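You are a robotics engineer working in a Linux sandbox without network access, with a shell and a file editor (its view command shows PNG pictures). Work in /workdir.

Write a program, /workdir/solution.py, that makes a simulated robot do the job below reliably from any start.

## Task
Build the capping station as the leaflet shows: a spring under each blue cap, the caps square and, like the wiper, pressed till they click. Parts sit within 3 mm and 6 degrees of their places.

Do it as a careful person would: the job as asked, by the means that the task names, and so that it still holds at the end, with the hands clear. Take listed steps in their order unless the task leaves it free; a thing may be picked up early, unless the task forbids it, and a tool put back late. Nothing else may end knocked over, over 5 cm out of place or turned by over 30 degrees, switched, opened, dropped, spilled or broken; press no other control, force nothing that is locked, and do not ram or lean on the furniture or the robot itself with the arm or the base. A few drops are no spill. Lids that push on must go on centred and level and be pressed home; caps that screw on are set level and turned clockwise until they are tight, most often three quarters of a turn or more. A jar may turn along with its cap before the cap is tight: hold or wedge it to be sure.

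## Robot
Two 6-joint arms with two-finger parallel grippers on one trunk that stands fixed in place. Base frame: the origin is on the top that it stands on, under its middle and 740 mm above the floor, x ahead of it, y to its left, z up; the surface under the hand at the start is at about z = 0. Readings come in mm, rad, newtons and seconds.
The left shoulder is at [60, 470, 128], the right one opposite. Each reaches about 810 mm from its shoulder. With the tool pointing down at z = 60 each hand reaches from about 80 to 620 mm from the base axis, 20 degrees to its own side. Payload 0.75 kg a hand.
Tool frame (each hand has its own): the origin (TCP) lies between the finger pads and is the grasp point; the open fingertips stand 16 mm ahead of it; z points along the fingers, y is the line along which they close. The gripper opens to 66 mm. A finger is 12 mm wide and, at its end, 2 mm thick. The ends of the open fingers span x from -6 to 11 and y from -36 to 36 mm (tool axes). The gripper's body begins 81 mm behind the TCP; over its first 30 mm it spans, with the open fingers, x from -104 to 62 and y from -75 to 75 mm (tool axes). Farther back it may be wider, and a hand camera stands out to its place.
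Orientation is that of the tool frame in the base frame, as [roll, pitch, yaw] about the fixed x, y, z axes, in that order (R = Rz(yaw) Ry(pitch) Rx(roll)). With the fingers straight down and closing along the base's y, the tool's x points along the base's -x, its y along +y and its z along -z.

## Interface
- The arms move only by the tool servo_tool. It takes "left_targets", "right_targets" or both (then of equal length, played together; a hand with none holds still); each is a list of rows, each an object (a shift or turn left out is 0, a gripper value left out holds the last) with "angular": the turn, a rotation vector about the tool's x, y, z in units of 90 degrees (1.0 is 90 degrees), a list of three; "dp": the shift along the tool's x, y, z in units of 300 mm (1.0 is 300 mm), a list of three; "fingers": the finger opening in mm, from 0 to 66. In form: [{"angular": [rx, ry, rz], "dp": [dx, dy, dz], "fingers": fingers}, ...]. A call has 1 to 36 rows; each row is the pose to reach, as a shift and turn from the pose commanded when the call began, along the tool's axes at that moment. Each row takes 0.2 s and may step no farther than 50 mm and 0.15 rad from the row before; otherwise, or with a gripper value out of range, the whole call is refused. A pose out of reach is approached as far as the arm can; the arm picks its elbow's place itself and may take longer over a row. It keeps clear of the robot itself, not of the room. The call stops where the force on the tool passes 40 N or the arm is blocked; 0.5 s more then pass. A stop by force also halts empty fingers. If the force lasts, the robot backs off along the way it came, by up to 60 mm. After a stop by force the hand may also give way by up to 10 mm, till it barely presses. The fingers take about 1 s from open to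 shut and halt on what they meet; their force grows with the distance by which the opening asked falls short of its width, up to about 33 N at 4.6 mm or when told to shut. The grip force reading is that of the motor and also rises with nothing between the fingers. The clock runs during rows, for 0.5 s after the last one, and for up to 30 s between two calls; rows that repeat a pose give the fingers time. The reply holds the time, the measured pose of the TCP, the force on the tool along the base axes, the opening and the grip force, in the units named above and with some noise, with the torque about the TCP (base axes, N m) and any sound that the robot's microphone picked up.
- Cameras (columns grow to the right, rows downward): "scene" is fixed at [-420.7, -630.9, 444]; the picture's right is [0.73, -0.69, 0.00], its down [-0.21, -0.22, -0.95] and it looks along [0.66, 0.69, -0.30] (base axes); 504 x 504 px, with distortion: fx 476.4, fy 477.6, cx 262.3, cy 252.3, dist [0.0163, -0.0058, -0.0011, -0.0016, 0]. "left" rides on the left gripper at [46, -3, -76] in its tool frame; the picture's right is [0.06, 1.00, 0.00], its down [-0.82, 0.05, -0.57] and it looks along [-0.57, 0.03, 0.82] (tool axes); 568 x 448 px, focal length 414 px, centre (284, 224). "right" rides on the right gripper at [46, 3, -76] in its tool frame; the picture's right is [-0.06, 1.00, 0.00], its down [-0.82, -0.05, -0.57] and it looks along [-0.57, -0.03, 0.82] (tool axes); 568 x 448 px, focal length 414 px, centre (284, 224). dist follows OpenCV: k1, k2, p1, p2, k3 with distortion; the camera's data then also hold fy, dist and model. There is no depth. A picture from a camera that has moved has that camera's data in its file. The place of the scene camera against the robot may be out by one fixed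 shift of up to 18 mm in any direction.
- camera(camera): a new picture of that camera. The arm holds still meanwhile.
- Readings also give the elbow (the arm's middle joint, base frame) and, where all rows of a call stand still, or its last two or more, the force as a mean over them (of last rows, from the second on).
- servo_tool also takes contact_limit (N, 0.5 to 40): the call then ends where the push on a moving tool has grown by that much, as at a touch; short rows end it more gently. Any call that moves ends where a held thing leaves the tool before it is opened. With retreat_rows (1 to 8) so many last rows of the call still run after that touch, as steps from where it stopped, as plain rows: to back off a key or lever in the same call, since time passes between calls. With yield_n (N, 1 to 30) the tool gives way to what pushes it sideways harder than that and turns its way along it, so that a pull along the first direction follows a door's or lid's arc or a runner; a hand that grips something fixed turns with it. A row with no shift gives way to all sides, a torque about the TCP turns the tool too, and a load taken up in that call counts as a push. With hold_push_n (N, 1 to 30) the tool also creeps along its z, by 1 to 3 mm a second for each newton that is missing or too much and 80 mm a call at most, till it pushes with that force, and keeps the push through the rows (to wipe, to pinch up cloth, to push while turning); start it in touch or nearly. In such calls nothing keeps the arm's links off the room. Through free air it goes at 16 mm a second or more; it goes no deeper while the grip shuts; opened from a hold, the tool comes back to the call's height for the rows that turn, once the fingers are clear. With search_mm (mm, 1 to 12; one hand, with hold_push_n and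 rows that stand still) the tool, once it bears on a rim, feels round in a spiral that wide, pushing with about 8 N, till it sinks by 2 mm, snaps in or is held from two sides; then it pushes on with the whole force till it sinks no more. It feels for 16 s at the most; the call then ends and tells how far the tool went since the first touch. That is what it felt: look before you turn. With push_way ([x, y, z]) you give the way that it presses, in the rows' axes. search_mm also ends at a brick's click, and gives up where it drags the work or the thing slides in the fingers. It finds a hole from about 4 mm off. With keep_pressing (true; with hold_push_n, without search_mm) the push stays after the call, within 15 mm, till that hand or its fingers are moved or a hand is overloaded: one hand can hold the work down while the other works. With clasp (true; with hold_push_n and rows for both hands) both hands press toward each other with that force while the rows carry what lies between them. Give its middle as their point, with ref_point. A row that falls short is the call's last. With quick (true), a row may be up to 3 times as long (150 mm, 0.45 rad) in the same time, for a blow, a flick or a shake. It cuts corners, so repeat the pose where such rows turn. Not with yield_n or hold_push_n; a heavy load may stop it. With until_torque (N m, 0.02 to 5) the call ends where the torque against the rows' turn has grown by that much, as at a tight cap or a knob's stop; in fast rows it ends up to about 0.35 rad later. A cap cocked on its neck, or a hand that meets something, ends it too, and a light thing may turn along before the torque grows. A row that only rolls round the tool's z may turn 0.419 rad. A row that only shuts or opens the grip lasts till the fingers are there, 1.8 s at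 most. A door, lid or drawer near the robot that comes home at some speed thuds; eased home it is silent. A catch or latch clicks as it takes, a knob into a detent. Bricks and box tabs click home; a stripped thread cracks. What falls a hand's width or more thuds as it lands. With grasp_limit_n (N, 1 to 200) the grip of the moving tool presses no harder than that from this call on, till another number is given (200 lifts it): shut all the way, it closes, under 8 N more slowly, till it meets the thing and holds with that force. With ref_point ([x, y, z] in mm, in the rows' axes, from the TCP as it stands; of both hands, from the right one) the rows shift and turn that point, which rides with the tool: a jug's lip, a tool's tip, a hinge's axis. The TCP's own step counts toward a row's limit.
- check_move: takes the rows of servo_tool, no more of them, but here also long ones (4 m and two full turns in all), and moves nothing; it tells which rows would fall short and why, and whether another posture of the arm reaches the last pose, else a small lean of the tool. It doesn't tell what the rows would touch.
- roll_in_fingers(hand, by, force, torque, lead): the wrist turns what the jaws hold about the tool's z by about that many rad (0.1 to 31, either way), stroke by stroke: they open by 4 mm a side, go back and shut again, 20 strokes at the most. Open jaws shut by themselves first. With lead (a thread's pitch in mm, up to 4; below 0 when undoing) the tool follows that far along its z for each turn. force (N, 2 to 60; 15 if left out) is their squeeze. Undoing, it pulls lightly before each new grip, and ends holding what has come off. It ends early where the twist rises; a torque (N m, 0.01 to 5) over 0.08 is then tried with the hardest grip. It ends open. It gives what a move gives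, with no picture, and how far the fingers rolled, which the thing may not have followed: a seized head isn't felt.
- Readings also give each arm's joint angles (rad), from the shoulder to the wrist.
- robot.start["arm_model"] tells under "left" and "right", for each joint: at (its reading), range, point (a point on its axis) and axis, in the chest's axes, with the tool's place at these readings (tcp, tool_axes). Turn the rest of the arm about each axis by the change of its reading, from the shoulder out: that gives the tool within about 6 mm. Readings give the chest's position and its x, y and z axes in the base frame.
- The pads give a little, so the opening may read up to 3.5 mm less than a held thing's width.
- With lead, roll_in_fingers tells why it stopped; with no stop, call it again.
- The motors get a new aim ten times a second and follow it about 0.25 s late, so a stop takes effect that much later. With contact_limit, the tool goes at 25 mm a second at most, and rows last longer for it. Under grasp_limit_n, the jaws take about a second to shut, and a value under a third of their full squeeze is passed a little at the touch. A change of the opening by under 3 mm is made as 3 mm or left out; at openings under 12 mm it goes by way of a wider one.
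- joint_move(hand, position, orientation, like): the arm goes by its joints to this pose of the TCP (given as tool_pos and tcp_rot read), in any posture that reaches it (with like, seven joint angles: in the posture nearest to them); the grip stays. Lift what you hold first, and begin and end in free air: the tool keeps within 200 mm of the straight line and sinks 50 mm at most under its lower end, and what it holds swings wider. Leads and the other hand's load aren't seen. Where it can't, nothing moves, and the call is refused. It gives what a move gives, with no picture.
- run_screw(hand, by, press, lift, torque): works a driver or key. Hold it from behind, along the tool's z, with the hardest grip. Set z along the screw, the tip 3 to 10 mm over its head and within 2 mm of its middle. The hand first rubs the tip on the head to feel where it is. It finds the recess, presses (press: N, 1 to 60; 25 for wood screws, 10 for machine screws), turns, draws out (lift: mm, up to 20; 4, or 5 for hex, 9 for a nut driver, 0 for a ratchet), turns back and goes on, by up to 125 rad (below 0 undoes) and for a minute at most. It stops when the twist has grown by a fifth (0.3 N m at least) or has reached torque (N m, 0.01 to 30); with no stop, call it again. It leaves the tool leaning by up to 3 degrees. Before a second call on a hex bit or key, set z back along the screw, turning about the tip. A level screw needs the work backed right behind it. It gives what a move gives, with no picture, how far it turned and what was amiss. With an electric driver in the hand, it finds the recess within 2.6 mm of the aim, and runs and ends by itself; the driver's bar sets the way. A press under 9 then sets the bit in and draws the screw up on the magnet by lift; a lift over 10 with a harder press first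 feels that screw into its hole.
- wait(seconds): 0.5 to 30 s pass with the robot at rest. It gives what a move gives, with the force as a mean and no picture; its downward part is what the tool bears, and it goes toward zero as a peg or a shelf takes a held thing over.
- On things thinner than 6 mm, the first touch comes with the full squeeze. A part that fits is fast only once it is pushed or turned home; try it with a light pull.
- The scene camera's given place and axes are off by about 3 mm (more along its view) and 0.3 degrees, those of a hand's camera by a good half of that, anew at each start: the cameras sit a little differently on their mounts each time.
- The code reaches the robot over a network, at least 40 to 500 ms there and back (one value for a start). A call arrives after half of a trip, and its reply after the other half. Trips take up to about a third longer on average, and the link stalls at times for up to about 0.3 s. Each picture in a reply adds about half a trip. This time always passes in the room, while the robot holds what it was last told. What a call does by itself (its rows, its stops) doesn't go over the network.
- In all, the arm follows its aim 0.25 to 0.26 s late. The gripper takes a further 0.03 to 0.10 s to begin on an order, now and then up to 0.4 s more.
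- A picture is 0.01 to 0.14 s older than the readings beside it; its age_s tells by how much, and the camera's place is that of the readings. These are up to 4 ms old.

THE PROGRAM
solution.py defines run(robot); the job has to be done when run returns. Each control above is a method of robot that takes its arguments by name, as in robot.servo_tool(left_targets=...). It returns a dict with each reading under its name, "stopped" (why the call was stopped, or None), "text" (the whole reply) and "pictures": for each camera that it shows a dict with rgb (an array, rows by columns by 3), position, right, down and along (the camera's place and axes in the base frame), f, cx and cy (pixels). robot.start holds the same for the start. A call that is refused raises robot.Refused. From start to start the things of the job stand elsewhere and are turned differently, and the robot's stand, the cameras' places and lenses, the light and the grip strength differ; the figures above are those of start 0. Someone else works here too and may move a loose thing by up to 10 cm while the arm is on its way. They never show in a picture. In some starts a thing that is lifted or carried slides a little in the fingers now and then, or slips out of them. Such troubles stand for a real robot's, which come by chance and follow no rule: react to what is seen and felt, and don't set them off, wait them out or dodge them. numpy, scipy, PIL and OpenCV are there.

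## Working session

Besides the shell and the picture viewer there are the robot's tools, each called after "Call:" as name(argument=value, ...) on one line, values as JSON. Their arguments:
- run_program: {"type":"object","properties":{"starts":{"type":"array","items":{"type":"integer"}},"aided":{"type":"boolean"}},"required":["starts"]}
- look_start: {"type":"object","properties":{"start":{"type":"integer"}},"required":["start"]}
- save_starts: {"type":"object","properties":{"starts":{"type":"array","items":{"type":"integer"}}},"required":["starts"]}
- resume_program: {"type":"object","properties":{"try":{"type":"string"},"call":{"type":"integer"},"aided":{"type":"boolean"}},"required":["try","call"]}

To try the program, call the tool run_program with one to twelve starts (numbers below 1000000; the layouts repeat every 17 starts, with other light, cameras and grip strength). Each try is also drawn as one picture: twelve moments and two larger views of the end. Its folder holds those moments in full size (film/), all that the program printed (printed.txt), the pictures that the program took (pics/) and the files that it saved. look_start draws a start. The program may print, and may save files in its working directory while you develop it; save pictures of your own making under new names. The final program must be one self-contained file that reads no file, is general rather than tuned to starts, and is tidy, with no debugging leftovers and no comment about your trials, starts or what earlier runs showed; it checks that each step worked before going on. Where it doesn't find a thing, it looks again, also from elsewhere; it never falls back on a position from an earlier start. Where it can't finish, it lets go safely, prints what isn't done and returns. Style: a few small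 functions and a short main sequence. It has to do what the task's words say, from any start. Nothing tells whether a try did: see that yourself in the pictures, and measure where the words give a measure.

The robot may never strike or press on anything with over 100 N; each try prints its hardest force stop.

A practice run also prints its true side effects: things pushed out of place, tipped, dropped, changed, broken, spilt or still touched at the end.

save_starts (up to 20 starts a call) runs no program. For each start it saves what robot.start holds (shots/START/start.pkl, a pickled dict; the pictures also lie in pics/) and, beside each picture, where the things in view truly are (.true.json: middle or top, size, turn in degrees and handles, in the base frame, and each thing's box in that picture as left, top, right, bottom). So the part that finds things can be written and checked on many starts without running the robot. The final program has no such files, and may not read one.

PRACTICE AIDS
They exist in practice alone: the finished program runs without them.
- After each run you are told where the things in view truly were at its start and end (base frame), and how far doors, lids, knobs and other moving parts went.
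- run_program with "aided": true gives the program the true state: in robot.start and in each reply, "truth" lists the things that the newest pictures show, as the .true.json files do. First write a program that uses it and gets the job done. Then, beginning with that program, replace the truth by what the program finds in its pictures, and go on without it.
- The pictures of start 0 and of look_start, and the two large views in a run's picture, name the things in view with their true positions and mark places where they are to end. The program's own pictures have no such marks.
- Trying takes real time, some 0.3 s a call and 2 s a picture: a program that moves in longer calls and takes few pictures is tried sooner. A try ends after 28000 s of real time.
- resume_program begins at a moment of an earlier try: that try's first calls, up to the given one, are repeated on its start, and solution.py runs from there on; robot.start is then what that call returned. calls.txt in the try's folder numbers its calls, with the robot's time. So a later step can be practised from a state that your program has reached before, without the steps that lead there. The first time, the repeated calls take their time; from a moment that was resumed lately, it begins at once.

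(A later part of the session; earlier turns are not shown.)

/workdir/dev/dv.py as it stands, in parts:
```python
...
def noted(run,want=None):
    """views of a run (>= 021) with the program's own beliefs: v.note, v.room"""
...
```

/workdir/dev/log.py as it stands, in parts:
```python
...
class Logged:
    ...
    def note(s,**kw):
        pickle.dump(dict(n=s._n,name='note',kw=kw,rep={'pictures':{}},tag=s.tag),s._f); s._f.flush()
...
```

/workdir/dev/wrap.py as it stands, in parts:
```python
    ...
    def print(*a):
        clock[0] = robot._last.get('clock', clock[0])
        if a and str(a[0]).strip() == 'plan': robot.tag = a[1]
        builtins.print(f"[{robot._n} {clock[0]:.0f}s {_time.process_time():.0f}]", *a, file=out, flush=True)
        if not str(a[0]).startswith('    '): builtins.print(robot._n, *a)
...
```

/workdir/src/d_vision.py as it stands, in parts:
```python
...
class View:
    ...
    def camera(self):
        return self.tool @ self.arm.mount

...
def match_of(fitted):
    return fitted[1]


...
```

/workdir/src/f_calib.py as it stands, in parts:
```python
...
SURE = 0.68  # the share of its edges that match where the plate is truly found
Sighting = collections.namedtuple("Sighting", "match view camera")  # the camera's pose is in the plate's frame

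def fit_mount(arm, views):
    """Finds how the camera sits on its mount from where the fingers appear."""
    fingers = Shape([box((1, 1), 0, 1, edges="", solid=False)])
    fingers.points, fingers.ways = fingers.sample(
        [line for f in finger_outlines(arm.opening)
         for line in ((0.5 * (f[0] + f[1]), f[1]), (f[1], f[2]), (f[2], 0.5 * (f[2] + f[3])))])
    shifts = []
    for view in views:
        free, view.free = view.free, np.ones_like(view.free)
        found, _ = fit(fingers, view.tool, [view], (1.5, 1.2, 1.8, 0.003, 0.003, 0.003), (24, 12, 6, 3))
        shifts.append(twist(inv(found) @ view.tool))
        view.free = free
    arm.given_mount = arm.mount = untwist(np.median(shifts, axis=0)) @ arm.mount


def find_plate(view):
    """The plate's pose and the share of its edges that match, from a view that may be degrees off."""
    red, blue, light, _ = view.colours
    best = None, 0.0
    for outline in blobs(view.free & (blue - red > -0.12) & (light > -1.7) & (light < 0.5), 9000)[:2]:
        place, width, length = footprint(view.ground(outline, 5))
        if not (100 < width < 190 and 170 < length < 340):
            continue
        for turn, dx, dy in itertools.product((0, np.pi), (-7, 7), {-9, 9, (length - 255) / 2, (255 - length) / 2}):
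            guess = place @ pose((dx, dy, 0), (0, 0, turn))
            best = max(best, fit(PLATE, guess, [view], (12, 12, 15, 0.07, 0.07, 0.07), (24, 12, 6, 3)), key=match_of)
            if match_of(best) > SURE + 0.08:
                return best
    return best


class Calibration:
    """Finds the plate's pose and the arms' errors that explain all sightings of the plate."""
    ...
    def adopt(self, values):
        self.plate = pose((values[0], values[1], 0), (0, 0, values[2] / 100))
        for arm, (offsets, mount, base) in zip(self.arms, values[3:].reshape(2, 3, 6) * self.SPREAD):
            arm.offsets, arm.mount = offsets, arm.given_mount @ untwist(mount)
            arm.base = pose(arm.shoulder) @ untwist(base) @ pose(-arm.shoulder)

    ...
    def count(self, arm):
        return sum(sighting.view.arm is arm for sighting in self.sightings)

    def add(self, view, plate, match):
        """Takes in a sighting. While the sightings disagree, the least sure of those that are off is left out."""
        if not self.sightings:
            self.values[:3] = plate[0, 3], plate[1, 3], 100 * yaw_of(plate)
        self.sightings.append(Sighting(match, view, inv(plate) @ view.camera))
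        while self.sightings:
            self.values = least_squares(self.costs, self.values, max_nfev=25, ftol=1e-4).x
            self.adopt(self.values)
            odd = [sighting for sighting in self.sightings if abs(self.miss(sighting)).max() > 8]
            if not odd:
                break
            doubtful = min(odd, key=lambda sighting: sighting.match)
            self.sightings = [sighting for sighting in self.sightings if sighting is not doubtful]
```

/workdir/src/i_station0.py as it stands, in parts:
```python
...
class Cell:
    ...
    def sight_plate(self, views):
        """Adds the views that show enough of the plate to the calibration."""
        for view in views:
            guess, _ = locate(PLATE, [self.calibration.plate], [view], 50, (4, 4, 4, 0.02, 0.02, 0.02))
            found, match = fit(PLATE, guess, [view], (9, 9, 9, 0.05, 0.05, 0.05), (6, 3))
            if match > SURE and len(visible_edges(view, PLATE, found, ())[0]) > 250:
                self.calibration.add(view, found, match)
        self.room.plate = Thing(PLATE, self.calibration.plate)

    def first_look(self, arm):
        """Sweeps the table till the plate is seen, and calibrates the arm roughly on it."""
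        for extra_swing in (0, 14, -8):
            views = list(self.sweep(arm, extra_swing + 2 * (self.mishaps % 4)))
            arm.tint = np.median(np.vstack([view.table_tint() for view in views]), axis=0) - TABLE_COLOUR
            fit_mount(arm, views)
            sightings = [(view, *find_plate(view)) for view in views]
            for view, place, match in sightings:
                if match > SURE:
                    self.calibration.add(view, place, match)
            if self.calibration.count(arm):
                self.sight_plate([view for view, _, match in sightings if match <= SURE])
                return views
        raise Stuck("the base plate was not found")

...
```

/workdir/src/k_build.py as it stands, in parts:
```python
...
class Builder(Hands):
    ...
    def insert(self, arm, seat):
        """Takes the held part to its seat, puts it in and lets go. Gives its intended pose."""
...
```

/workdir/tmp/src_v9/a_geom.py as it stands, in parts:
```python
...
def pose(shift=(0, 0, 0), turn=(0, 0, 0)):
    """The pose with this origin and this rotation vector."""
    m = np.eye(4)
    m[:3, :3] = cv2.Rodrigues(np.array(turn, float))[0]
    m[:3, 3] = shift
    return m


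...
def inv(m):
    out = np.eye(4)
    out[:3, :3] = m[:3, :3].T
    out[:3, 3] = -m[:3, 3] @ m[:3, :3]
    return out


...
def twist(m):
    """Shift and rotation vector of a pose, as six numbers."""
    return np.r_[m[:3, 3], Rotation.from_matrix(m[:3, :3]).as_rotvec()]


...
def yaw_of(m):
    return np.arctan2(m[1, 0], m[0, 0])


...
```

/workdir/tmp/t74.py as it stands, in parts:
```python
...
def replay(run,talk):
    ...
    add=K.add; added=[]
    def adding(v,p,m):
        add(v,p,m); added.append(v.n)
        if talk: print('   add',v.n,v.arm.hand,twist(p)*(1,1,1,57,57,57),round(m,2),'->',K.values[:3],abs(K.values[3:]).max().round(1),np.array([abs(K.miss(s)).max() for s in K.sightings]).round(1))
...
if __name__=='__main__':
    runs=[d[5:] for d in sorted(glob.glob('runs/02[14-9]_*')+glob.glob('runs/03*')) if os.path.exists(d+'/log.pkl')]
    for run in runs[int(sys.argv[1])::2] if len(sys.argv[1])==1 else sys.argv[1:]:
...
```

```bash
cd /workdir && export OMP_NUM_THREADS=1 OPENBLAS_NUM_THREADS=1; cat dev/dv.py | head -80; cat > tmp/t77.py <<'E'
import sys,os; sys.path.insert(0,'dev'); from dv import *
np.set_printoptions(linewidth=200,precision=1,suppress=True)
runs=[d[5:] for d in sorted(glob.glob('runs/02[4-9]_*')) if os.path.exists(d+'/log.pkl')]
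A=[]
for run in runs:
    try:
        N=noted(run,lambda e:e['n']<85 and e['tag']=='survey'); last={v.note['hand']:v.note for v in N}
    except Exception as e: print(run,repr(e)); continue
    out=[]
    for h in ('left','right'):
        a=last[h]['arm']; sh=np.array([60,470*(1 if h=='left' else -1),128.])
        v=np.r_[a['offsets']/Calibration.SPREAD[0], twist(pose(-sh)@a['base']@pose(sh))/Calibration.SPREAD[2]]
        out.append(v); A.append(v)
    print(run,*out)
print(np.std(A,axis=0),np.abs(A).max(0))
E
python tmp/t77.py
```

```text
"""dev helpers: load src as one module, rebuild views from logs, draw."""
import sys,glob,types,numpy as np,cv2,pickle
sys.path.insert(0,'/workdir/dev'); import rd
from PIL import Image
np.set_printoptions(precision=2,suppress=True,linewidth=200)
S=types.ModuleType('S'); sys.modules['S']=S
for f in sorted(glob.glob('/workdir/src/*.py')): exec(compile(open(f).read(),f,'exec'),S.__dict__)
globals().update({k:v for k,v in S.__dict__.items() if not k.startswith('__')})
def views(run,want=None,arms=None):
    L=rd.load(run); st=L[0]['rep']; arms=arms or {h:S.Kinematics(st,h) for h in('left','right')}; out=[]; last=st
    for e in L[1:]:
        if 'clock' in e['rep']: last=e['rep']
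        for cam,p in e['rep']['pictures'].items():
            if cam=='scene' or 'file' not in p or (want and not want(e)): continue
            a=arms[cam]; a.joints=a.backward(S.reading(last,cam)); a.opening=last[cam+'_opening']
            v=S.View(a,rd.rgb(p)); v.tag=e['tag']; v.truth=e['rep'].get('truth'); v.file=p['file']; v.n=e['n']; out.append(v)
    return arms,out
def draw(view,items,s=3,crop=None,others=(),flip=True,gamma=.7,text=None):
    im=cv2.resize((255*(view.rgb/255.)**gamma).astype(np.uint8),None,fx=s,fy=s,interpolation=cv2.INTER_CUBIC); c=None
    for k,(shape,place) in enumerate(items):
        P,uv,nrm=S.visible_edges(view,shape,place,others if k==0 else [])
        if c is None: c=view.pixels(S.apply(place,shape.corners.mean(0))[None])[0]
        for p,n in zip(uv,nrm):
            t=n[::-1]*(1,-1)*.8; a=((p+.5-t)*s-.5)*16; b=((p+.5+t)*s-.5)*16
            cv2.line(im,tuple(a.astype(int)),tuple(b.astype(int)),[(0,255,0),(255,0,255),(0,255,255),(255,255,0)][k%4],1,cv2.LINE_AA,4)
    if crop:
        c=(c*s).astype(int); x0=int(np.clip(c[0]-crop//2,0,im.shape[1]-crop)); y0=int(np.clip(c[1]-crop//2,0,im.shape[0]-crop)); im=im[y0:y0+crop,x0:x0+crop]
    im=np.ascontiguousarray(im[::-1,::-1] if flip else im)
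    if text: cv2.putText(im,text,(3,14),0,.45,(255,255,0),1,cv2.LINE_AA)
    return im
def sheet(ims,cols,out='/workdir/tmp/a.png'):
    ims=list(ims)
    while len(ims)%cols: ims.append(0*ims[0])
    Image.fromarray(np.vstack([np.hstack(ims[i:i+cols]) for i in range(0,len(ims),cols)])).save(out)
def true_pose(t): 
    return S.pose([*t['centre'][:2],t['foot_top_z'][0]],(0,0,np.radians(t.get('yaw',t.get('turn',t.get('yaw_deg',0))))))
def calibrated(run,want=None,redo=False):
    """views of a run with the arms calibrated offline (cached)"""
    import os
    arms,V=views(run); f=f'/workdir/tmp/cal_{run}.pkl'
    if redo or not os.path.exists(f):
        c=S.Cell.__new__(S.Cell); c.arms=list(arms.values()); c.room=S.Room(c.arms); c.calibration=S.Calibration(c.arms)
        for a in c.arms:
            c.sweep=lambda arm,e=0:[v for v in V if v.tag=='survey' and v.arm is arm]; a.opening=c.sweep(a,0)[0].opening; c.first_look(a)
        c.sight_plate([v for v in V if v.tag=='plate'])
        pickle.dump(dict(plate=c.calibration.plate,sight=[(a.hand,q,m) for a,q,m in c.calibration.sightings],**{h:{k:getattr(a,k) for k in('base','offsets','mount','given_mount','tint')} for h,a in arms.items()}),open(f,'wb'))
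    K=pickle.load(open(f,'rb'))
    for h,a in arms.items(): a.__dict__.update(K[h])
    return arms,[v for v in V if not want or want(v)],K
RUNS=['010_start17']+[f'011_start{s}' for s in(18,20,24,27,29,31)]
def truth_of(v):
    """the truth entry that a close-up was aimed at (None if it was moved)"""
    for t in v.truth:
        if t['name']==v.tag[0] and list(t['centre'])==list(v.tag[1]): return t
KN={'lift gear':S.GEAR,'waste ink pad':S.PAD,'spittoon funnel':S.FUNNEL,'nozzle wiper':S.WIPER,'cap sled':S.SLED,'cap spring':S.SPRING,'nozzle cap':S.CAP}
SH={**{k:v.shape for k,v in KN.items()},'peg strip':S.STRIP.shape}
KA={**KN,'peg strip':S.STRIP}
def scatter(x,y,c=None,title='',size=(270,200),xr=None,yr=None):
    w,h=size; im=np.full((h,w,3),255,np.uint8); x=np.asarray(x,float); y=np.asarray(y,float); xr=xr or (x.min(),x.max()+1e-9); yr=yr or (y.min(),y.max()+1e-9)
    X=lambda v:int(25+(v-xr[0])/(xr[1]-xr[0])*(w-32)); Y=lambda v:int(h-16-(v-yr[0])/(yr[1]-yr[0])*(h-34))
    for v in np.linspace(*yr,5): cv2.line(im,(25,Y(v)),(w,Y(v)),(215,)*3); cv2.putText(im,f'{v:.3g}',(0,Y(v)+3),0,.3,(0,0,0))
    for v in np.linspace(*xr,5): cv2.line(im,(X(v),14),(X(v),h-14),(215,)*3); cv2.putText(im,f'{v:.3g}',(X(v)-14,h-3),0,.3,(0,0,0))
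    for i in range(len(x)):
        col=(0,0,0) if c is None else c[i] if np.ndim(c[i]) else (int(128+127*c[i]),int(200*(1-abs(c[i]))),int(128-127*c[i])); cv2.circle(im,(X(x[i]),Y(y[i])),2,tuple(map(int,col)),-1)
    cv2.putText(im,title,(30,11),0,.4,(0,0,0)); return im
ALL=RUNS+['016_start2']+[f'019_start{s}' for s in(38,39,40,42,43,45,47,49,50)]
def truths(V,tags=('survey',)):
    T={}
    for v in V:
        if v.tag in tags:
            for t in v.truth: T[t['name'],tuple(t['centre'])]=t
    return list(T.values())
def gauge(run,K):
    """from the true base frame to the calibrated one (plates stand on a 25 mm grid)"""
    return K['plate']@S.inv(S.shift(*np.round(K['plate'][:2,3]/25)*25))
def room_of(arms,V,K):
    r=S.Room(list(arms.values())); r.plate=S.Thing(S.PLATE,K['plate']); sv=[v for v in V if v.tag=='survey']
    r.enclose(S.find_sides(sv),S.find_leaflet(sv,K['plate'])); return r
def tpose(G,t):
    P=S.pose([*t['centre'][:2],t['foot_top_z'][0]],(0,0,np.radians(t['yaw']+90)))
024_start119 [-0.8  0.4 -0.1  0.8  0.9  0.5  0.2 -1.   0.   0.9 -0.6 -0.1] [ 2.2  1.3 -0.2 -2.1  0.3 -0.8 -0.2  1.  -1.3 -1.5 -3.3  0.1]
024_start120 [ 0.4 -1.   1.6 -0.3  1.  -0.7  0.3 -0.2  0.1  0.4  0.8  0. ] [ 0.9 -0.1  0.3 -0.7 -0.2 -2.4 -0.3  0.2 -1.  -1.  -0.7  0.1]
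024_start123 [-1.3  0.6 -0.7  1.  -0.1  0.9 -0.3 -0.4 -0.7 -2.4  0.5 -0.1] [-0.1 -0.2  0.8 -0.1  1.6  0.1  0.3  0.4 -0.8 -1.5 -0.4 -0. ]
024_start124 [-0.2 -0.2  0.6  0.1 -0.2 -0.4 -0.2  0.2  0.1  0.1  0.1 -0. ] [-0.8 -0.8  1.6  0.8  0.3  1.7  0.2 -0.2 -1.2  0.5 -0.1 -0.1]
024_start125 [ 0.2 -0.4 -0.9 -0.4 -0.5 -0.8  0.1 -0.1 -0.6 -0.3  1.2  0. ] [ 0.3  0.  -0.5 -0.5 -0.2 -1.1 -0.1  0.1 -0.8 -0.6 -0.   0. ]
024_start126 [-0.4  0.8 -1.3  1.1  0.   0.1 -0.2  0.4  0.1 -1.3  0.8 -0. ] [-0.2 -0.4 -0.3  1.  -1.9 -0.3  0.2 -0.4 -0.2 -0.1 -0.1 -0. ]
024_start127 [-0.6  0.1 -0.7  0.  -0.6  0.  -0.2 -0.2 -0.5 -0.4  0.7 -0.1] [-0.2  0.   0.2 -0.2  1.1 -1.   0.2  0.2 -0.6 -0.5 -0.3 -0. ]
024_start129 [-0.4  0.5 -0.1  0.3  1.2  0.2  0.1 -0.7 -0.2 -0.9 -0.4 -0. ] [ 1.1  0.4  0.3 -1.3  1.  -0.9 -0.1  0.7 -0.8 -0.4 -0.4  0.1]
024_start130 [-0.6 -0.   0.4  0.4 -0.5 -1.7 -0.1 -0.5 -0.8 -0.9 -0.  -0.1] [ 0.2 -0.5  0.4 -0.5  0.4 -0.2  0.1  0.5 -0.7  0.1  0.7  0. ]
024_start131 [-0.3 -0.4 -0.3 -0.1 -0.8 -0.3 -0.1 -0.3 -0.6  0.1  1.  -0. ] [ 0.1 -0.5  0.6 -0.6  0.6  1.2  0.1  0.3 -1.8  0.3  0.1  0. ]
025_start206 [ 0.1  0.5 -0.5  0.1  0.5 -1.2  0.   0.2 -0.5  0.3 -0.5  0. ] [ 0.1 -0.4  0.4  0.2 -0.5 -1.5 -0.  -0.2 -1.1  0.1  0.   0. ]
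025_start207 [ 0.4  0.1  0.7 -0.4  0.6  0.7  0.4 -0.1 -0.1 -0.6 -1.   0. ] [ 1.6 -0.  -0.4 -1.4 -0.3  0.8 -0.4  0.1 -1.4 -0.6  0.4  0.1]
025_start209 [-0.2 -0.3  0.5  0.1 -0.1 -0.4 -0.2  0.2 -0.3  0.2 -0.  -0. ] [-0.8 -0.7  1.5  0.8  0.3  1.7  0.2 -0.2 -0.9  0.5 -0.7 -0.1]
025_start210 [ 0.2 -0.9 -0.  -0.4 -0.6 -0.8  0.1 -0.2 -0.6 -0.   1.4  0. ] [ 0.3  0.3 -0.6 -0.5 -0.2 -1.1 -0.1  0.2 -0.3  0.   0.3  0. ]
025_start212 [-0.5 -0.2 -0.3  0.1 -0.7  0.1 -0.2 -0.5 -0.1  0.4  0.9 -0. ] [-0.3 -0.3  0.3 -0.2  1.1 -0.9  0.2  0.5 -1.  -0.8  0.1 -0. ]
025_start213 [ 0.6 -0.1  0.8 -0.5 -0.7 -1.  -0.1  0.8 -0.1 -0.5 -0.4  0.1] [-1.1 -1.2  1.   1.4 -0.7 -1.   0.1 -0.8 -0.7  0.1  0.4 -0.1]
025_start214 [-0.3 -0.   0.1  0.3  1.2  0.2  0.2 -0.5 -0.8  0.2  0.  -0. ] [ 1.1  1.  -1.  -1.3  1.1 -0.9 -0.2  0.5 -0.4 -0.3  0.   0.1]
025_start217 [-0.   0.6  0.8 -0.  -0.4  0.3 -0.2  0.3  0.1 -0.6 -1.7 -0. ] [-0.6 -0.7  0.1  0.8 -0.   0.3  0.2 -0.3 -1.5  0.1  0.4 -0.1]
025_start218 [ 0.3 -0.5  0.8  0.1  0.9  0.9  0.1  0.1 -0.3 -0.6  0.4  0. ] [ 0.2 -0.8  0.4  0.2 -0.5 -1.  -0.1 -0.1 -1.1  0.2  1.1  0. ]
025_start219 [ 0.8 -0.8  0.4 -0.7  0.6  0.8  0.4  0.1 -0.6 -1.1  1.4  0.1] [ 0.7  0.  -0.  -0.6 -0.3  0.  -0.4 -0.1 -0.5  0.   0.1  0.1]
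025_start220 [ 0.3 -0.7  0.4 -0.5 -0.4  0.9  0.   0.3 -0.6 -0.6  0.7  0. ] [-0.2 -0.7 -0.   0.   0.5 -0.5 -0.  -0.3 -0.8  0.5  1.1 -0. ]
026_start0 [-0.8  1.6 -1.2  0.8  1.   0.6  0.2 -1.   0.1 -0.6 -1.4 -0.1] [ 2.1  0.6  0.3 -2.1  0.3 -0.8 -0.2  1.  -0.8 -2.7 -1.9  0.1]
026_start1 [ 0.4 -0.1  0.3 -0.3  1.1 -0.7  0.3 -0.1 -0.3 -0.7  0.3  0. ] [ 0.9 -0.2  0.6 -0.7 -0.2 -2.4 -0.3  0.1 -1.1 -0.3 -0.2  0.1]
026_start11 [-0.7 -0.8  1.   0.4 -0.6 -1.7 -0.1 -0.7 -1.   0.2  1.  -0.1] [ 0.2 -0.7  0.5 -0.5  0.5 -0.1  0.1  0.7 -1.5  0.1  0.4  0. ]
026_start217 [ 0.1  0.6  0.6  0.  -0.3  0.4 -0.2  0.  -0.  -1.  -1.3  0. ] [-0.7 -0.7  0.5  0.7 -0.1  0.2  0.2 -0.  -0.9  0.3  0.6 -0.1]
026_start219 [ 0.7 -0.9  0.4 -0.7  0.7  0.8  0.4  0.  -0.7 -0.8  1.4  0.1] [ 0.7  0.1 -0.  -0.6 -0.2  0.1 -0.4 -0.  -0.4  0.3  0.   0.1]
026_start3 [ 0.4  0.1  0.4 -0.4  0.7  0.7  0.4 -0.3 -0.4 -0.8 -0.8  0. ] [ 1.6  0.   0.2 -1.4 -0.5  0.8 -0.4  0.3 -0.5 -0.2  0.5  0.1]
026_start4 [-1.4  0.6 -0.7  1.  -0.2  0.8 -0.4  0.  -0.2 -1.7  0.4 -0.1] [-0.  -0.1  1.3 -0.1  1.4  0.1  0.3  0.1  0.4 -0.9 -1.2 -0. ]
026_start7 [-0.4  0.5 -1.2  1.1  0.1  0.2 -0.2  0.2 -0.6 -1.3  0.9 -0. ] [-0.2 -0.6 -0.1  1.  -1.9 -0.3  0.2 -0.2 -0.7  0.1 -0.2 -0. ]
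026_start8 [-0.5  0.2 -0.9  0.  -0.6  0.1 -0.2 -0.3 -0.8 -0.8  0.6 -0.1] [-0.3  0.1 -0.1 -0.2  1.1 -0.9  0.2  0.3 -1.1 -0.5 -0.5 -0. ]
026_start9 [ 0.6 -0.2  0.8 -0.5 -0.7 -1.  -0.1  0.8  0.1 -0.  -0.3  0.1] [-1.1 -1.2  1.2  1.4 -0.8 -1.   0.1 -0.8 -0.2 -0.2  0.3 -0.1]
027_start0 [-0.8  1.3 -1.4  0.8  1.1  0.6  0.2 -1.  -0.1 -0.1 -1.  -0.1] [ 2.1  0.7 -0.3 -2.1  0.3 -0.8 -0.2  1.  -0.9 -3.3 -1.6  0.1]
027_start10 [-0.4 -0.1  0.2  0.3  1.2  0.2  0.2 -0.6 -0.8  0.4 -0.3 -0. ] [ 1.1  0.5  0.1 -1.3  1.  -0.9 -0.2  0.6 -0.8 -0.3 -0.4  0.1]
027_start12 [-0.4 -0.5  0.2 -0.1 -0.8 -0.4 -0.1 -0.3 -0.4 -0.5  0.7 -0. ] [ 0.2 -0.3  0.5 -0.5  0.7  1.2  0.1  0.3 -2.2  0.6 -0.6  0. ]
027_start13 [ 0.   0.2  0.5  0.  -0.3  0.4 -0.2  0.2 -0.5 -0.2 -0.8  0. ] [-0.7 -0.3 -0.1  0.8 -0.   0.2  0.2 -0.2 -0.7  0.5  0.4 -0.1]
027_start2 [ 0.2  0.2  0.1  0.1  0.4 -1.2  0.1 -0.  -0.3  0.2 -0.4  0. ] [ 0.  -0.5  0.2  0.2 -0.5 -1.5 -0.1  0.  -0.8 -0.2  0.7  0. ]
027_start3 [ 0.4  0.2  0.4 -0.4  0.7  0.7  0.4 -0.3 -0.5 -0.9 -0.8  0. ] [ 1.5 -0.2  0.1 -1.4 -0.5  0.8 -0.4  0.3 -0.4 -0.8  0.7  0.1]
027_start4 [-1.4  0.9 -0.8  1.  -0.1  0.9 -0.4 -0.1 -0.1 -2.5  0.5 -0.1] [-0.1  0.2  0.9 -0.1  1.5  0.1  0.3  0.1  0.1 -0.5 -1.3 -0. ]
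027_start5 [-0.2 -0.5  0.9  0.1 -0.1 -0.5 -0.2  0.1 -0.5 -0.1 -0.1 -0. ] [-0.8 -0.7  1.5  0.8  0.3  1.7  0.2 -0.1 -1.   0.6 -0.6 -0.1]
027_start6 [ 0.2 -0.8 -0.4 -0.4 -0.5 -0.8  0.1 -0.3 -0.6 -0.1  1.5  0. ] [ 0.3 -0.1  0.  -0.5 -0.3 -1.1 -0.1  0.3 -0.1 -0.3  0.4  0. ]
027_start8 [-0.5  0.2 -0.8  0.  -0.6  0.1 -0.2 -0.3 -0.6 -0.3  0.4 -0. ] [-0.3  0.1 -0.1 -0.2  1.1 -0.9  0.2  0.3 -1.1 -0.3 -0.4 -0. ]
028_start300 [-0.6 -0.5  0.9  0.4 -0.6 -1.7 -0.1 -0.7 -0.2  0.1  0.6 -0.1] [ 0.2 -0.6  0.7 -0.5  0.3 -0.2  0.1  0.7 -0.3  0.1  1.   0. ]
028_start301 [-0.4 -0.4  0.1 -0.1 -0.8 -0.4 -0.1  0.1  0.1 -0.1  0.8 -0. ] [ 0.2 -0.2  0.2 -0.5  0.6  1.2  0.1 -0.1 -0.5 -0.7 -0.3  0. ]
028_start302 [ 0.   0.4  0.3  0.  -0.2  0.4 -0.2  0.2 -0.5 -0.1 -0.7  0. ] [-0.7 -0.6  0.3  0.8 -0.1  0.2  0.2 -0.2 -0.7  0.3  0.4 -0.1]
028_start303 [ 0.3 -0.3  0.3  0.1  1.   0.9  0.1  0.2 -0.4 -0.6  0.7  0. ] [ 0.1 -0.9  0.6  0.3 -0.5 -1.  -0.1 -0.2 -1.   0.3  0.8  0. ]
028_start305 [ 0.3 -0.9  0.6 -0.5 -0.4  1.   0.   0.3 -0.6 -0.2  0.5  0. ] [-0.2 -0.4 -0.5  0.   0.5 -0.5 -0.  -0.3 -0.7  0.4  0.8 -0. ]
028_start307 [ 0.4 -0.1  0.4 -0.3  1.1 -0.7  0.3  0.1 -0.5 -0.8 -0.1  0. ] [ 1.  -0.2  0.5 -0.7 -0.2 -2.3 -0.3 -0.1 -0.8 -1.2 -0.3  0.1]
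028_start309 [ 0.3  0.4 -0.  -0.4  0.7  0.7  0.4 -0.2  0.3  0.2 -0.7  0. ] [ 1.6 -0.1  0.  -1.4 -0.4  0.8 -0.4  0.2 -0.9 -0.2  0.3  0.1]
028_start310 [-1.3  0.5 -0.8  1.  -0.1  0.9 -0.3 -0.4 -0.7 -1.6  0.7 -0.1] [-0.2 -0.   0.9 -0.2  1.6  0.1  0.3  0.4 -0.9 -0.6 -0.7 -0. ]
028_start313 [ 0.1 -1.2  1.3  0.9  1.3  0.5  0.  -0.3 -0.6  0.4 -3.3  0. ] [-0.1 -0.7  0.2  1.  -1.9 -0.3 -0.   0.3 -0.5  0.4  0.6 -0. ]
028_start315 [ 0.6 -0.1  0.9 -0.5 -0.7 -1.  -0.1  0.8 -0.  -0.6 -0.5  0.1] [-1.  -1.2  1.7  1.4 -0.9 -1.   0.1 -0.8 -0.3  0.4  0.2 -0.1]
028_start316 [-0.4 -0.2  0.5  0.3  1.1  0.2  0.1 -0.9 -0.9 -0.2  0.  -0. ] [ 1.1 -0.1  1.  -1.3  1.  -0.9 -0.1  0.9 -1.5 -0.3 -0.7  0.1]
[0.7 0.6 0.7 0.8 0.8 0.9 0.2 0.4 0.5 0.7 0.9 0.1] [2.2 1.6 1.7 2.1 1.9 2.4 0.4 1.  2.2 3.3 3.3 0.1]
```

```bash
cd /workdir && export OMP_NUM_THREADS=1 OPENBLAS_NUM_THREADS=1; cat > tmp/e1.py <<'E'
import sys; sys.path.insert(0,'dev'); from sub import sub
f='src/f_calib.py'
sub(f,'''def fit_mount(arm, views):''','''def sighted(view, place, match):
    return Sighting(match, view, inv(place) @ view.camera)


def fit_mount(arm, views):''')
sub(f,'''    """The plate's pose and the share of its edges that match, from a view that may be degrees off."""
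    red, blue, light, _ = view.colours
    best = None, 0.0
''','''    """The best sighting of the plate in a view that may be degrees off."""
    red, blue, light, _ = view.colours
    best = np.eye(4), 0.0
''')
sub(f,'''            if match_of(best) > SURE + 0.08:
                return best
    return best
''','''            if match_of(best) > SURE + 0.08:
                return sighted(view, *best)
    return sighted(view, *best)
''')
sub(f,'''    def add(self, view, plate, match):
        """Takes in a sighting. While the sightings disagree, the least sure of those that are off is left out."""
        if not self.sightings:
            self.values[:3] = plate[0, 3], plate[1, 3], 100 * yaw_of(plate)
        self.sightings.append(Sighting(match, view, inv(plate) @ view.camera))
        while self.sightings:
            self.values = least_squares(self.costs, self.values, max_nfev=25, ftol=1e-4).x
            self.adopt(self.values)
''','''    def add(self, new):
        """Takes in a sighting. While the sightings disagree, the least sure of those that are off is left out."""
        if not self.sightings:
            plate = new.view.camera @ inv(new.camera)
            self.values[:3] = plate[0, 3], plate[1, 3], 100 * yaw_of(plate)
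        self.sightings.append(new)
        start = self.values
        while self.sightings:
            self.values = least_squares(self.costs, start, max_nfev=25, ftol=1e-4).x
            self.adopt(self.values)
''')
f='src/i_station0.py'
sub(f,'''self.calibration.add(view, found, match)''','''self.calibration.add(sighted(view, found, match))''')
sub(f,'''            sightings = [(view, *find_plate(view)) for view in views]
            for view, place, match in sightings:
                if match > SURE:
                    self.calibration.add(view, place, match)
            if self.calibration.count(arm):
                self.sight_plate([view for view, _, match in sightings if match <= SURE])
''','''            sightings = sorted(map(find_plate, views), key=lambda sighting: -sighting.match)
            for sighting in sightings:
                if sighting.match > SURE:
                    self.calibration.add(sighting)
            if self.calibration.count(arm):
                self.sight_plate([sighting.view for sighting in sightings if sighting.match <= SURE])
''')
f='tmp/t74.py'
sub(f,'''    def adding(v,p,m):
        add(v,p,m); added.append(v.n)''','''    def adding(s):
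        v,m=s.view,s.match; p=v.camera@inv(s.camera); add(s); added.append(v.n)''')
E
python tmp/e1.py; (timeout 560 python tmp/t74.py 0 > tmp/o0.txt 2>&1 &  timeout 560 python tmp/t74.py 1 > tmp/o1.txt 2>&1; wait); cat tmp/o0.txt tmp/o1.txt
```

```text
021_start103 [12, 7] dropped [] not sighted [] prior 2.3 miss 5.5 change [0.42 0.32 0.09 0.16] 10s
021_start105 [12, 10] dropped [67] not sighted [] prior 1.5 miss 4.4 change [0.02 0.03 0.23 0.34] 11s
021_start107 [11, 10] dropped [] not sighted [] prior 1.7 miss 7.9 change [0.04 0.05 0.39 0.34] 11s
021_start109 [11, 3] dropped [] not sighted [] prior 2.1 miss 5.2 change [ 0.24  0.16 15.11 15.65] 6s
021_start111 [12, 11] dropped [] not sighted [] prior 1.4 miss 6.5 change [0.04 0.01 0.08 0.15] 12s
021_start113 [11, 9] dropped [15, 30] not sighted [] prior 1.7 miss 3.9 change [1.54 0.55 0.63 0.43] 12s
024_start119 [12, 11] dropped [] not sighted [] prior 3.1 miss 5.5 change [0.04 0.04 0.08 0.06] 11s
024_start123 [11, 10] dropped [15, 32] not sighted [] prior 1.6 miss 3.1 change [0.24 0.13 0.57 0.61] 11s
024_start125 [10, 11] dropped [] not sighted [] prior 1.2 miss 7.5 change [0.08 0.08 0.02 0.01] 11s
024_start127 [11, 11] dropped [] not sighted [] prior 1.1 miss 7.4 change [0.01 0.01 0.07 0.04] 11s
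024_start130 [12, 10] dropped [] not sighted [] prior 1.7 miss 4.8 change [0.01 0.02 0.03 0.06] 11s
025_start206 [11, 10] dropped [] not sighted [] prior 1.5 miss 4.6 change [0.42 0.3  0.03 0.01] 11s
025_start209 [11, 8] dropped [30] not sighted [] prior 1.6 miss 2.0 change [0.06 0.09 0.52 1.07] 10s
025_start212 [11, 10] dropped [31] not sighted [] prior 1.1 miss 5.7 change [0.09 0.08 0.72 0.73] 11s
025_start214 [11, 7] dropped [] not sighted [] prior 1.3 miss 2.9 change [0.01 0.   0.03 0.09] 9s
025_start218 [11, 10] dropped [] not sighted [] prior 1.1 miss 3.0 change [0.06 0.06 0.15 0.14] 11s
025_start220 [12, 6] dropped [] not sighted [] prior 1.2 miss 3.7 change [0.08 0.06 0.18 0.2 ] 8s
026_start1 [11, 11] dropped [] not sighted [] prior 2.4 miss 2.8 change [0.01 0.   0.01 0.04] 10s
026_start217 [11, 10] dropped [] not sighted [] prior 1.2 miss 3.5 change [0.25 0.26 0.1  0.11] 9s
026_start3 [12, 11] dropped [] not sighted [] prior 1.6 miss 3.5 change [0.01 0.02 0.06 0.04] 9s
026_start7 [11, 10] dropped [] not sighted [] prior 1.9 miss 2.7 change [0.64 0.56 0.02 0.02] 10s
026_start9 [11, 9] dropped [11, 28, 32] not sighted [] prior 1.4 miss 2.2 change [0.48 0.17 0.61 0.53] 12s
027_start10 [11, 6] dropped [] not sighted [] prior 1.3 miss 2.0 change [0.05 0.08 0.09 0.09] 9s
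027_start13 [11, 10] dropped [] not sighted [] prior 0.8 miss 1.9 change [0.   0.   0.01 0.  ] 10s
027_start3 [12, 11] dropped [] not sighted [] prior 1.5 miss 3.4 change [0.02 0.02 0.05 0.03] 11s
027_start5 [11, 10] dropped [] not sighted [] prior 1.6 miss 4.5 change [0.04 0.02 0.05 0.09] 11s
027_start8 [11, 10] dropped [32] not sighted [] prior 1.1 miss 2.0 change [0.01 0.01 0.65 0.62] 11s
028_start301 [11, 7] dropped [] not sighted [] prior 1.2 miss 3.5 change [0.37 0.34 0.01 0.02] 9s
028_start303 [11, 10] dropped [] not sighted [] prior 1.0 miss 2.1 change [0.01 0.02 0.02 0.01] 10s
028_start307 [11, 11] dropped [] not sighted [] prior 2.3 miss 4.5 change [0.01 0.01 0.08 0.07] 11s
028_start310 [11, 9] dropped [15, 32] not sighted [] prior 1.6 miss 2.3 change [0.26 0.08 0.49 0.55] 11s
028_start315 [12, 9] dropped [28, 32] not sighted [] prior 1.4 miss 4.0 change [0.04 0.02 0.44 0.51] 13s
021_start104 [12, 10] dropped [] not sighted [] prior 1.5 miss 6.3 change [0.02 0.02 0.1  0.1 ] 11s
021_start106 [11, 6] dropped [] not sighted [] prior 1.5 miss 6.4 change [0.6  0.72 0.49 0.3 ] 7s
021_start108 [10, 9] dropped [51] not sighted [] prior 1.1 miss 1.8 change [0.07 0.08 0.36 0.12] 11s
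021_start110 [11, 7] dropped [31] not sighted [] prior 1.0 miss 2.4 change [0.44 0.38 0.98 1.51] 9s
021_start112 [11, 6] dropped [] not sighted [] prior 1.3 miss 1.9 change [0.06 0.05 0.08 0.09] 8s
021_start114 [11, 7] dropped [] not sighted [] prior 1.6 miss 5.0 change [1.01 0.98 0.2  0.14] 9s
024_start120 [11, 11] dropped [] not sighted [] prior 2.4 miss 4.6 change [0.36 0.48 0.16 0.14] 12s
024_start124 [11, 9] dropped [] not sighted [] prior 1.7 miss 2.4 change [0.01 0.01 0.05 0.07] 11s
024_start126 [11, 10] dropped [15] not sighted [] prior 1.9 miss 3.8 change [0.56 0.57 0.09 0.09] 12s
024_start129 [11, 6] dropped [] not sighted [] prior 1.3 miss 1.9 change [0.35 0.44 0.05 0.03] 9s
024_start131 [11, 7] dropped [] not sighted [] prior 1.5 miss 4.0 change [0.03 0.02 0.21 0.16] 10s
025_start207 [12, 11] dropped [] not sighted [] prior 1.6 miss 3.4 change [0.05 0.06 0.06 0.07] 10s
025_start210 [10, 10] dropped [] not sighted [] prior 1.4 miss 3.1 change [0.06 0.06 0.06 0.1 ] 10s
025_start213 [12, 11] dropped [] not sighted [] prior 1.4 miss 2.8 change [0.06 0.06 0.04 0.05] 12s
025_start217 [11, 10] dropped [] not sighted [] prior 1.6 miss 3.8 change [0.04 0.03 0.19 0.15] 10s
025_start219 [11, 11] dropped [] not sighted [] prior 1.4 miss 4.5 change [0.01 0.02 0.04 0.03] 10s
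026_start0 [11, 11] dropped [15] not sighted [] prior 2.1 miss 5.2 change [0.58 0.54 0.07 0.08] 10s
026_start11 [11, 10] dropped [15] not sighted [] prior 1.7 miss 4.0 change [0.69 0.53 0.2  0.16] 10s
026_start219 [11, 11] dropped [] not sighted [] prior 1.4 miss 5.5 change [0.01 0.02 0.03 0.05] 9s
026_start4 [12, 11] dropped [] not sighted [83] prior 6.9 miss 6.9 change [0.79 0.66 3.06 3.33] 11s
026_start8 [11, 11] dropped [] not sighted [] prior 1.1 miss 5.2 change [0.01 0.02 0.16 0.12] 11s
027_start0 [12, 11] dropped [] not sighted [] prior 2.2 miss 6.5 change [0.1  0.14 0.06 0.05] 11s
027_start12 [11, 7] dropped [] not sighted [] prior 1.6 miss 5.4 change [0.08 0.07 0.44 0.35] 9s
027_start2 [12, 10] dropped [] not sighted [] prior 1.5 miss 6.5 change [0.02 0.01 0.09 0.08] 12s
027_start4 [11, 10] dropped [15, 46] not sighted [83] prior 6.3 miss 4.0 change [1.36 0.67 4.03 4.55] 14s
027_start6 [11, 12] dropped [] not sighted [81] prior 1.1 miss 5.7 change [0.36 0.27 0.08 0.19] 12s
028_start300 [12, 9] dropped [32] not sighted [] prior 1.7 miss 5.2 change [0.08 0.07 0.37 0.57] 13s
028_start302 [11, 10] dropped [] not sighted [] prior 0.9 miss 2.4 change [0.08 0.07 0.05 0.05] 9s
028_start305 [12, 6] dropped [] not sighted [] prior 1.0 miss 3.0 change [0.01 0.01 0.01 0.02] 10s
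028_start309 [12, 11] dropped [] not sighted [] prior 1.6 miss 4.0 change [0.04 0.02 0.02 0.03] 11s
028_start313 [12, 10] dropped [] not sighted [] prior 1.9 miss 6.4 change [10.95 10.5   0.09  0.11] 12s
028_start316 [11, 6] dropped [] not sighted [] prior 1.3 miss 2.1 change [0.07 0.08 0.1  0.06] 8s
```

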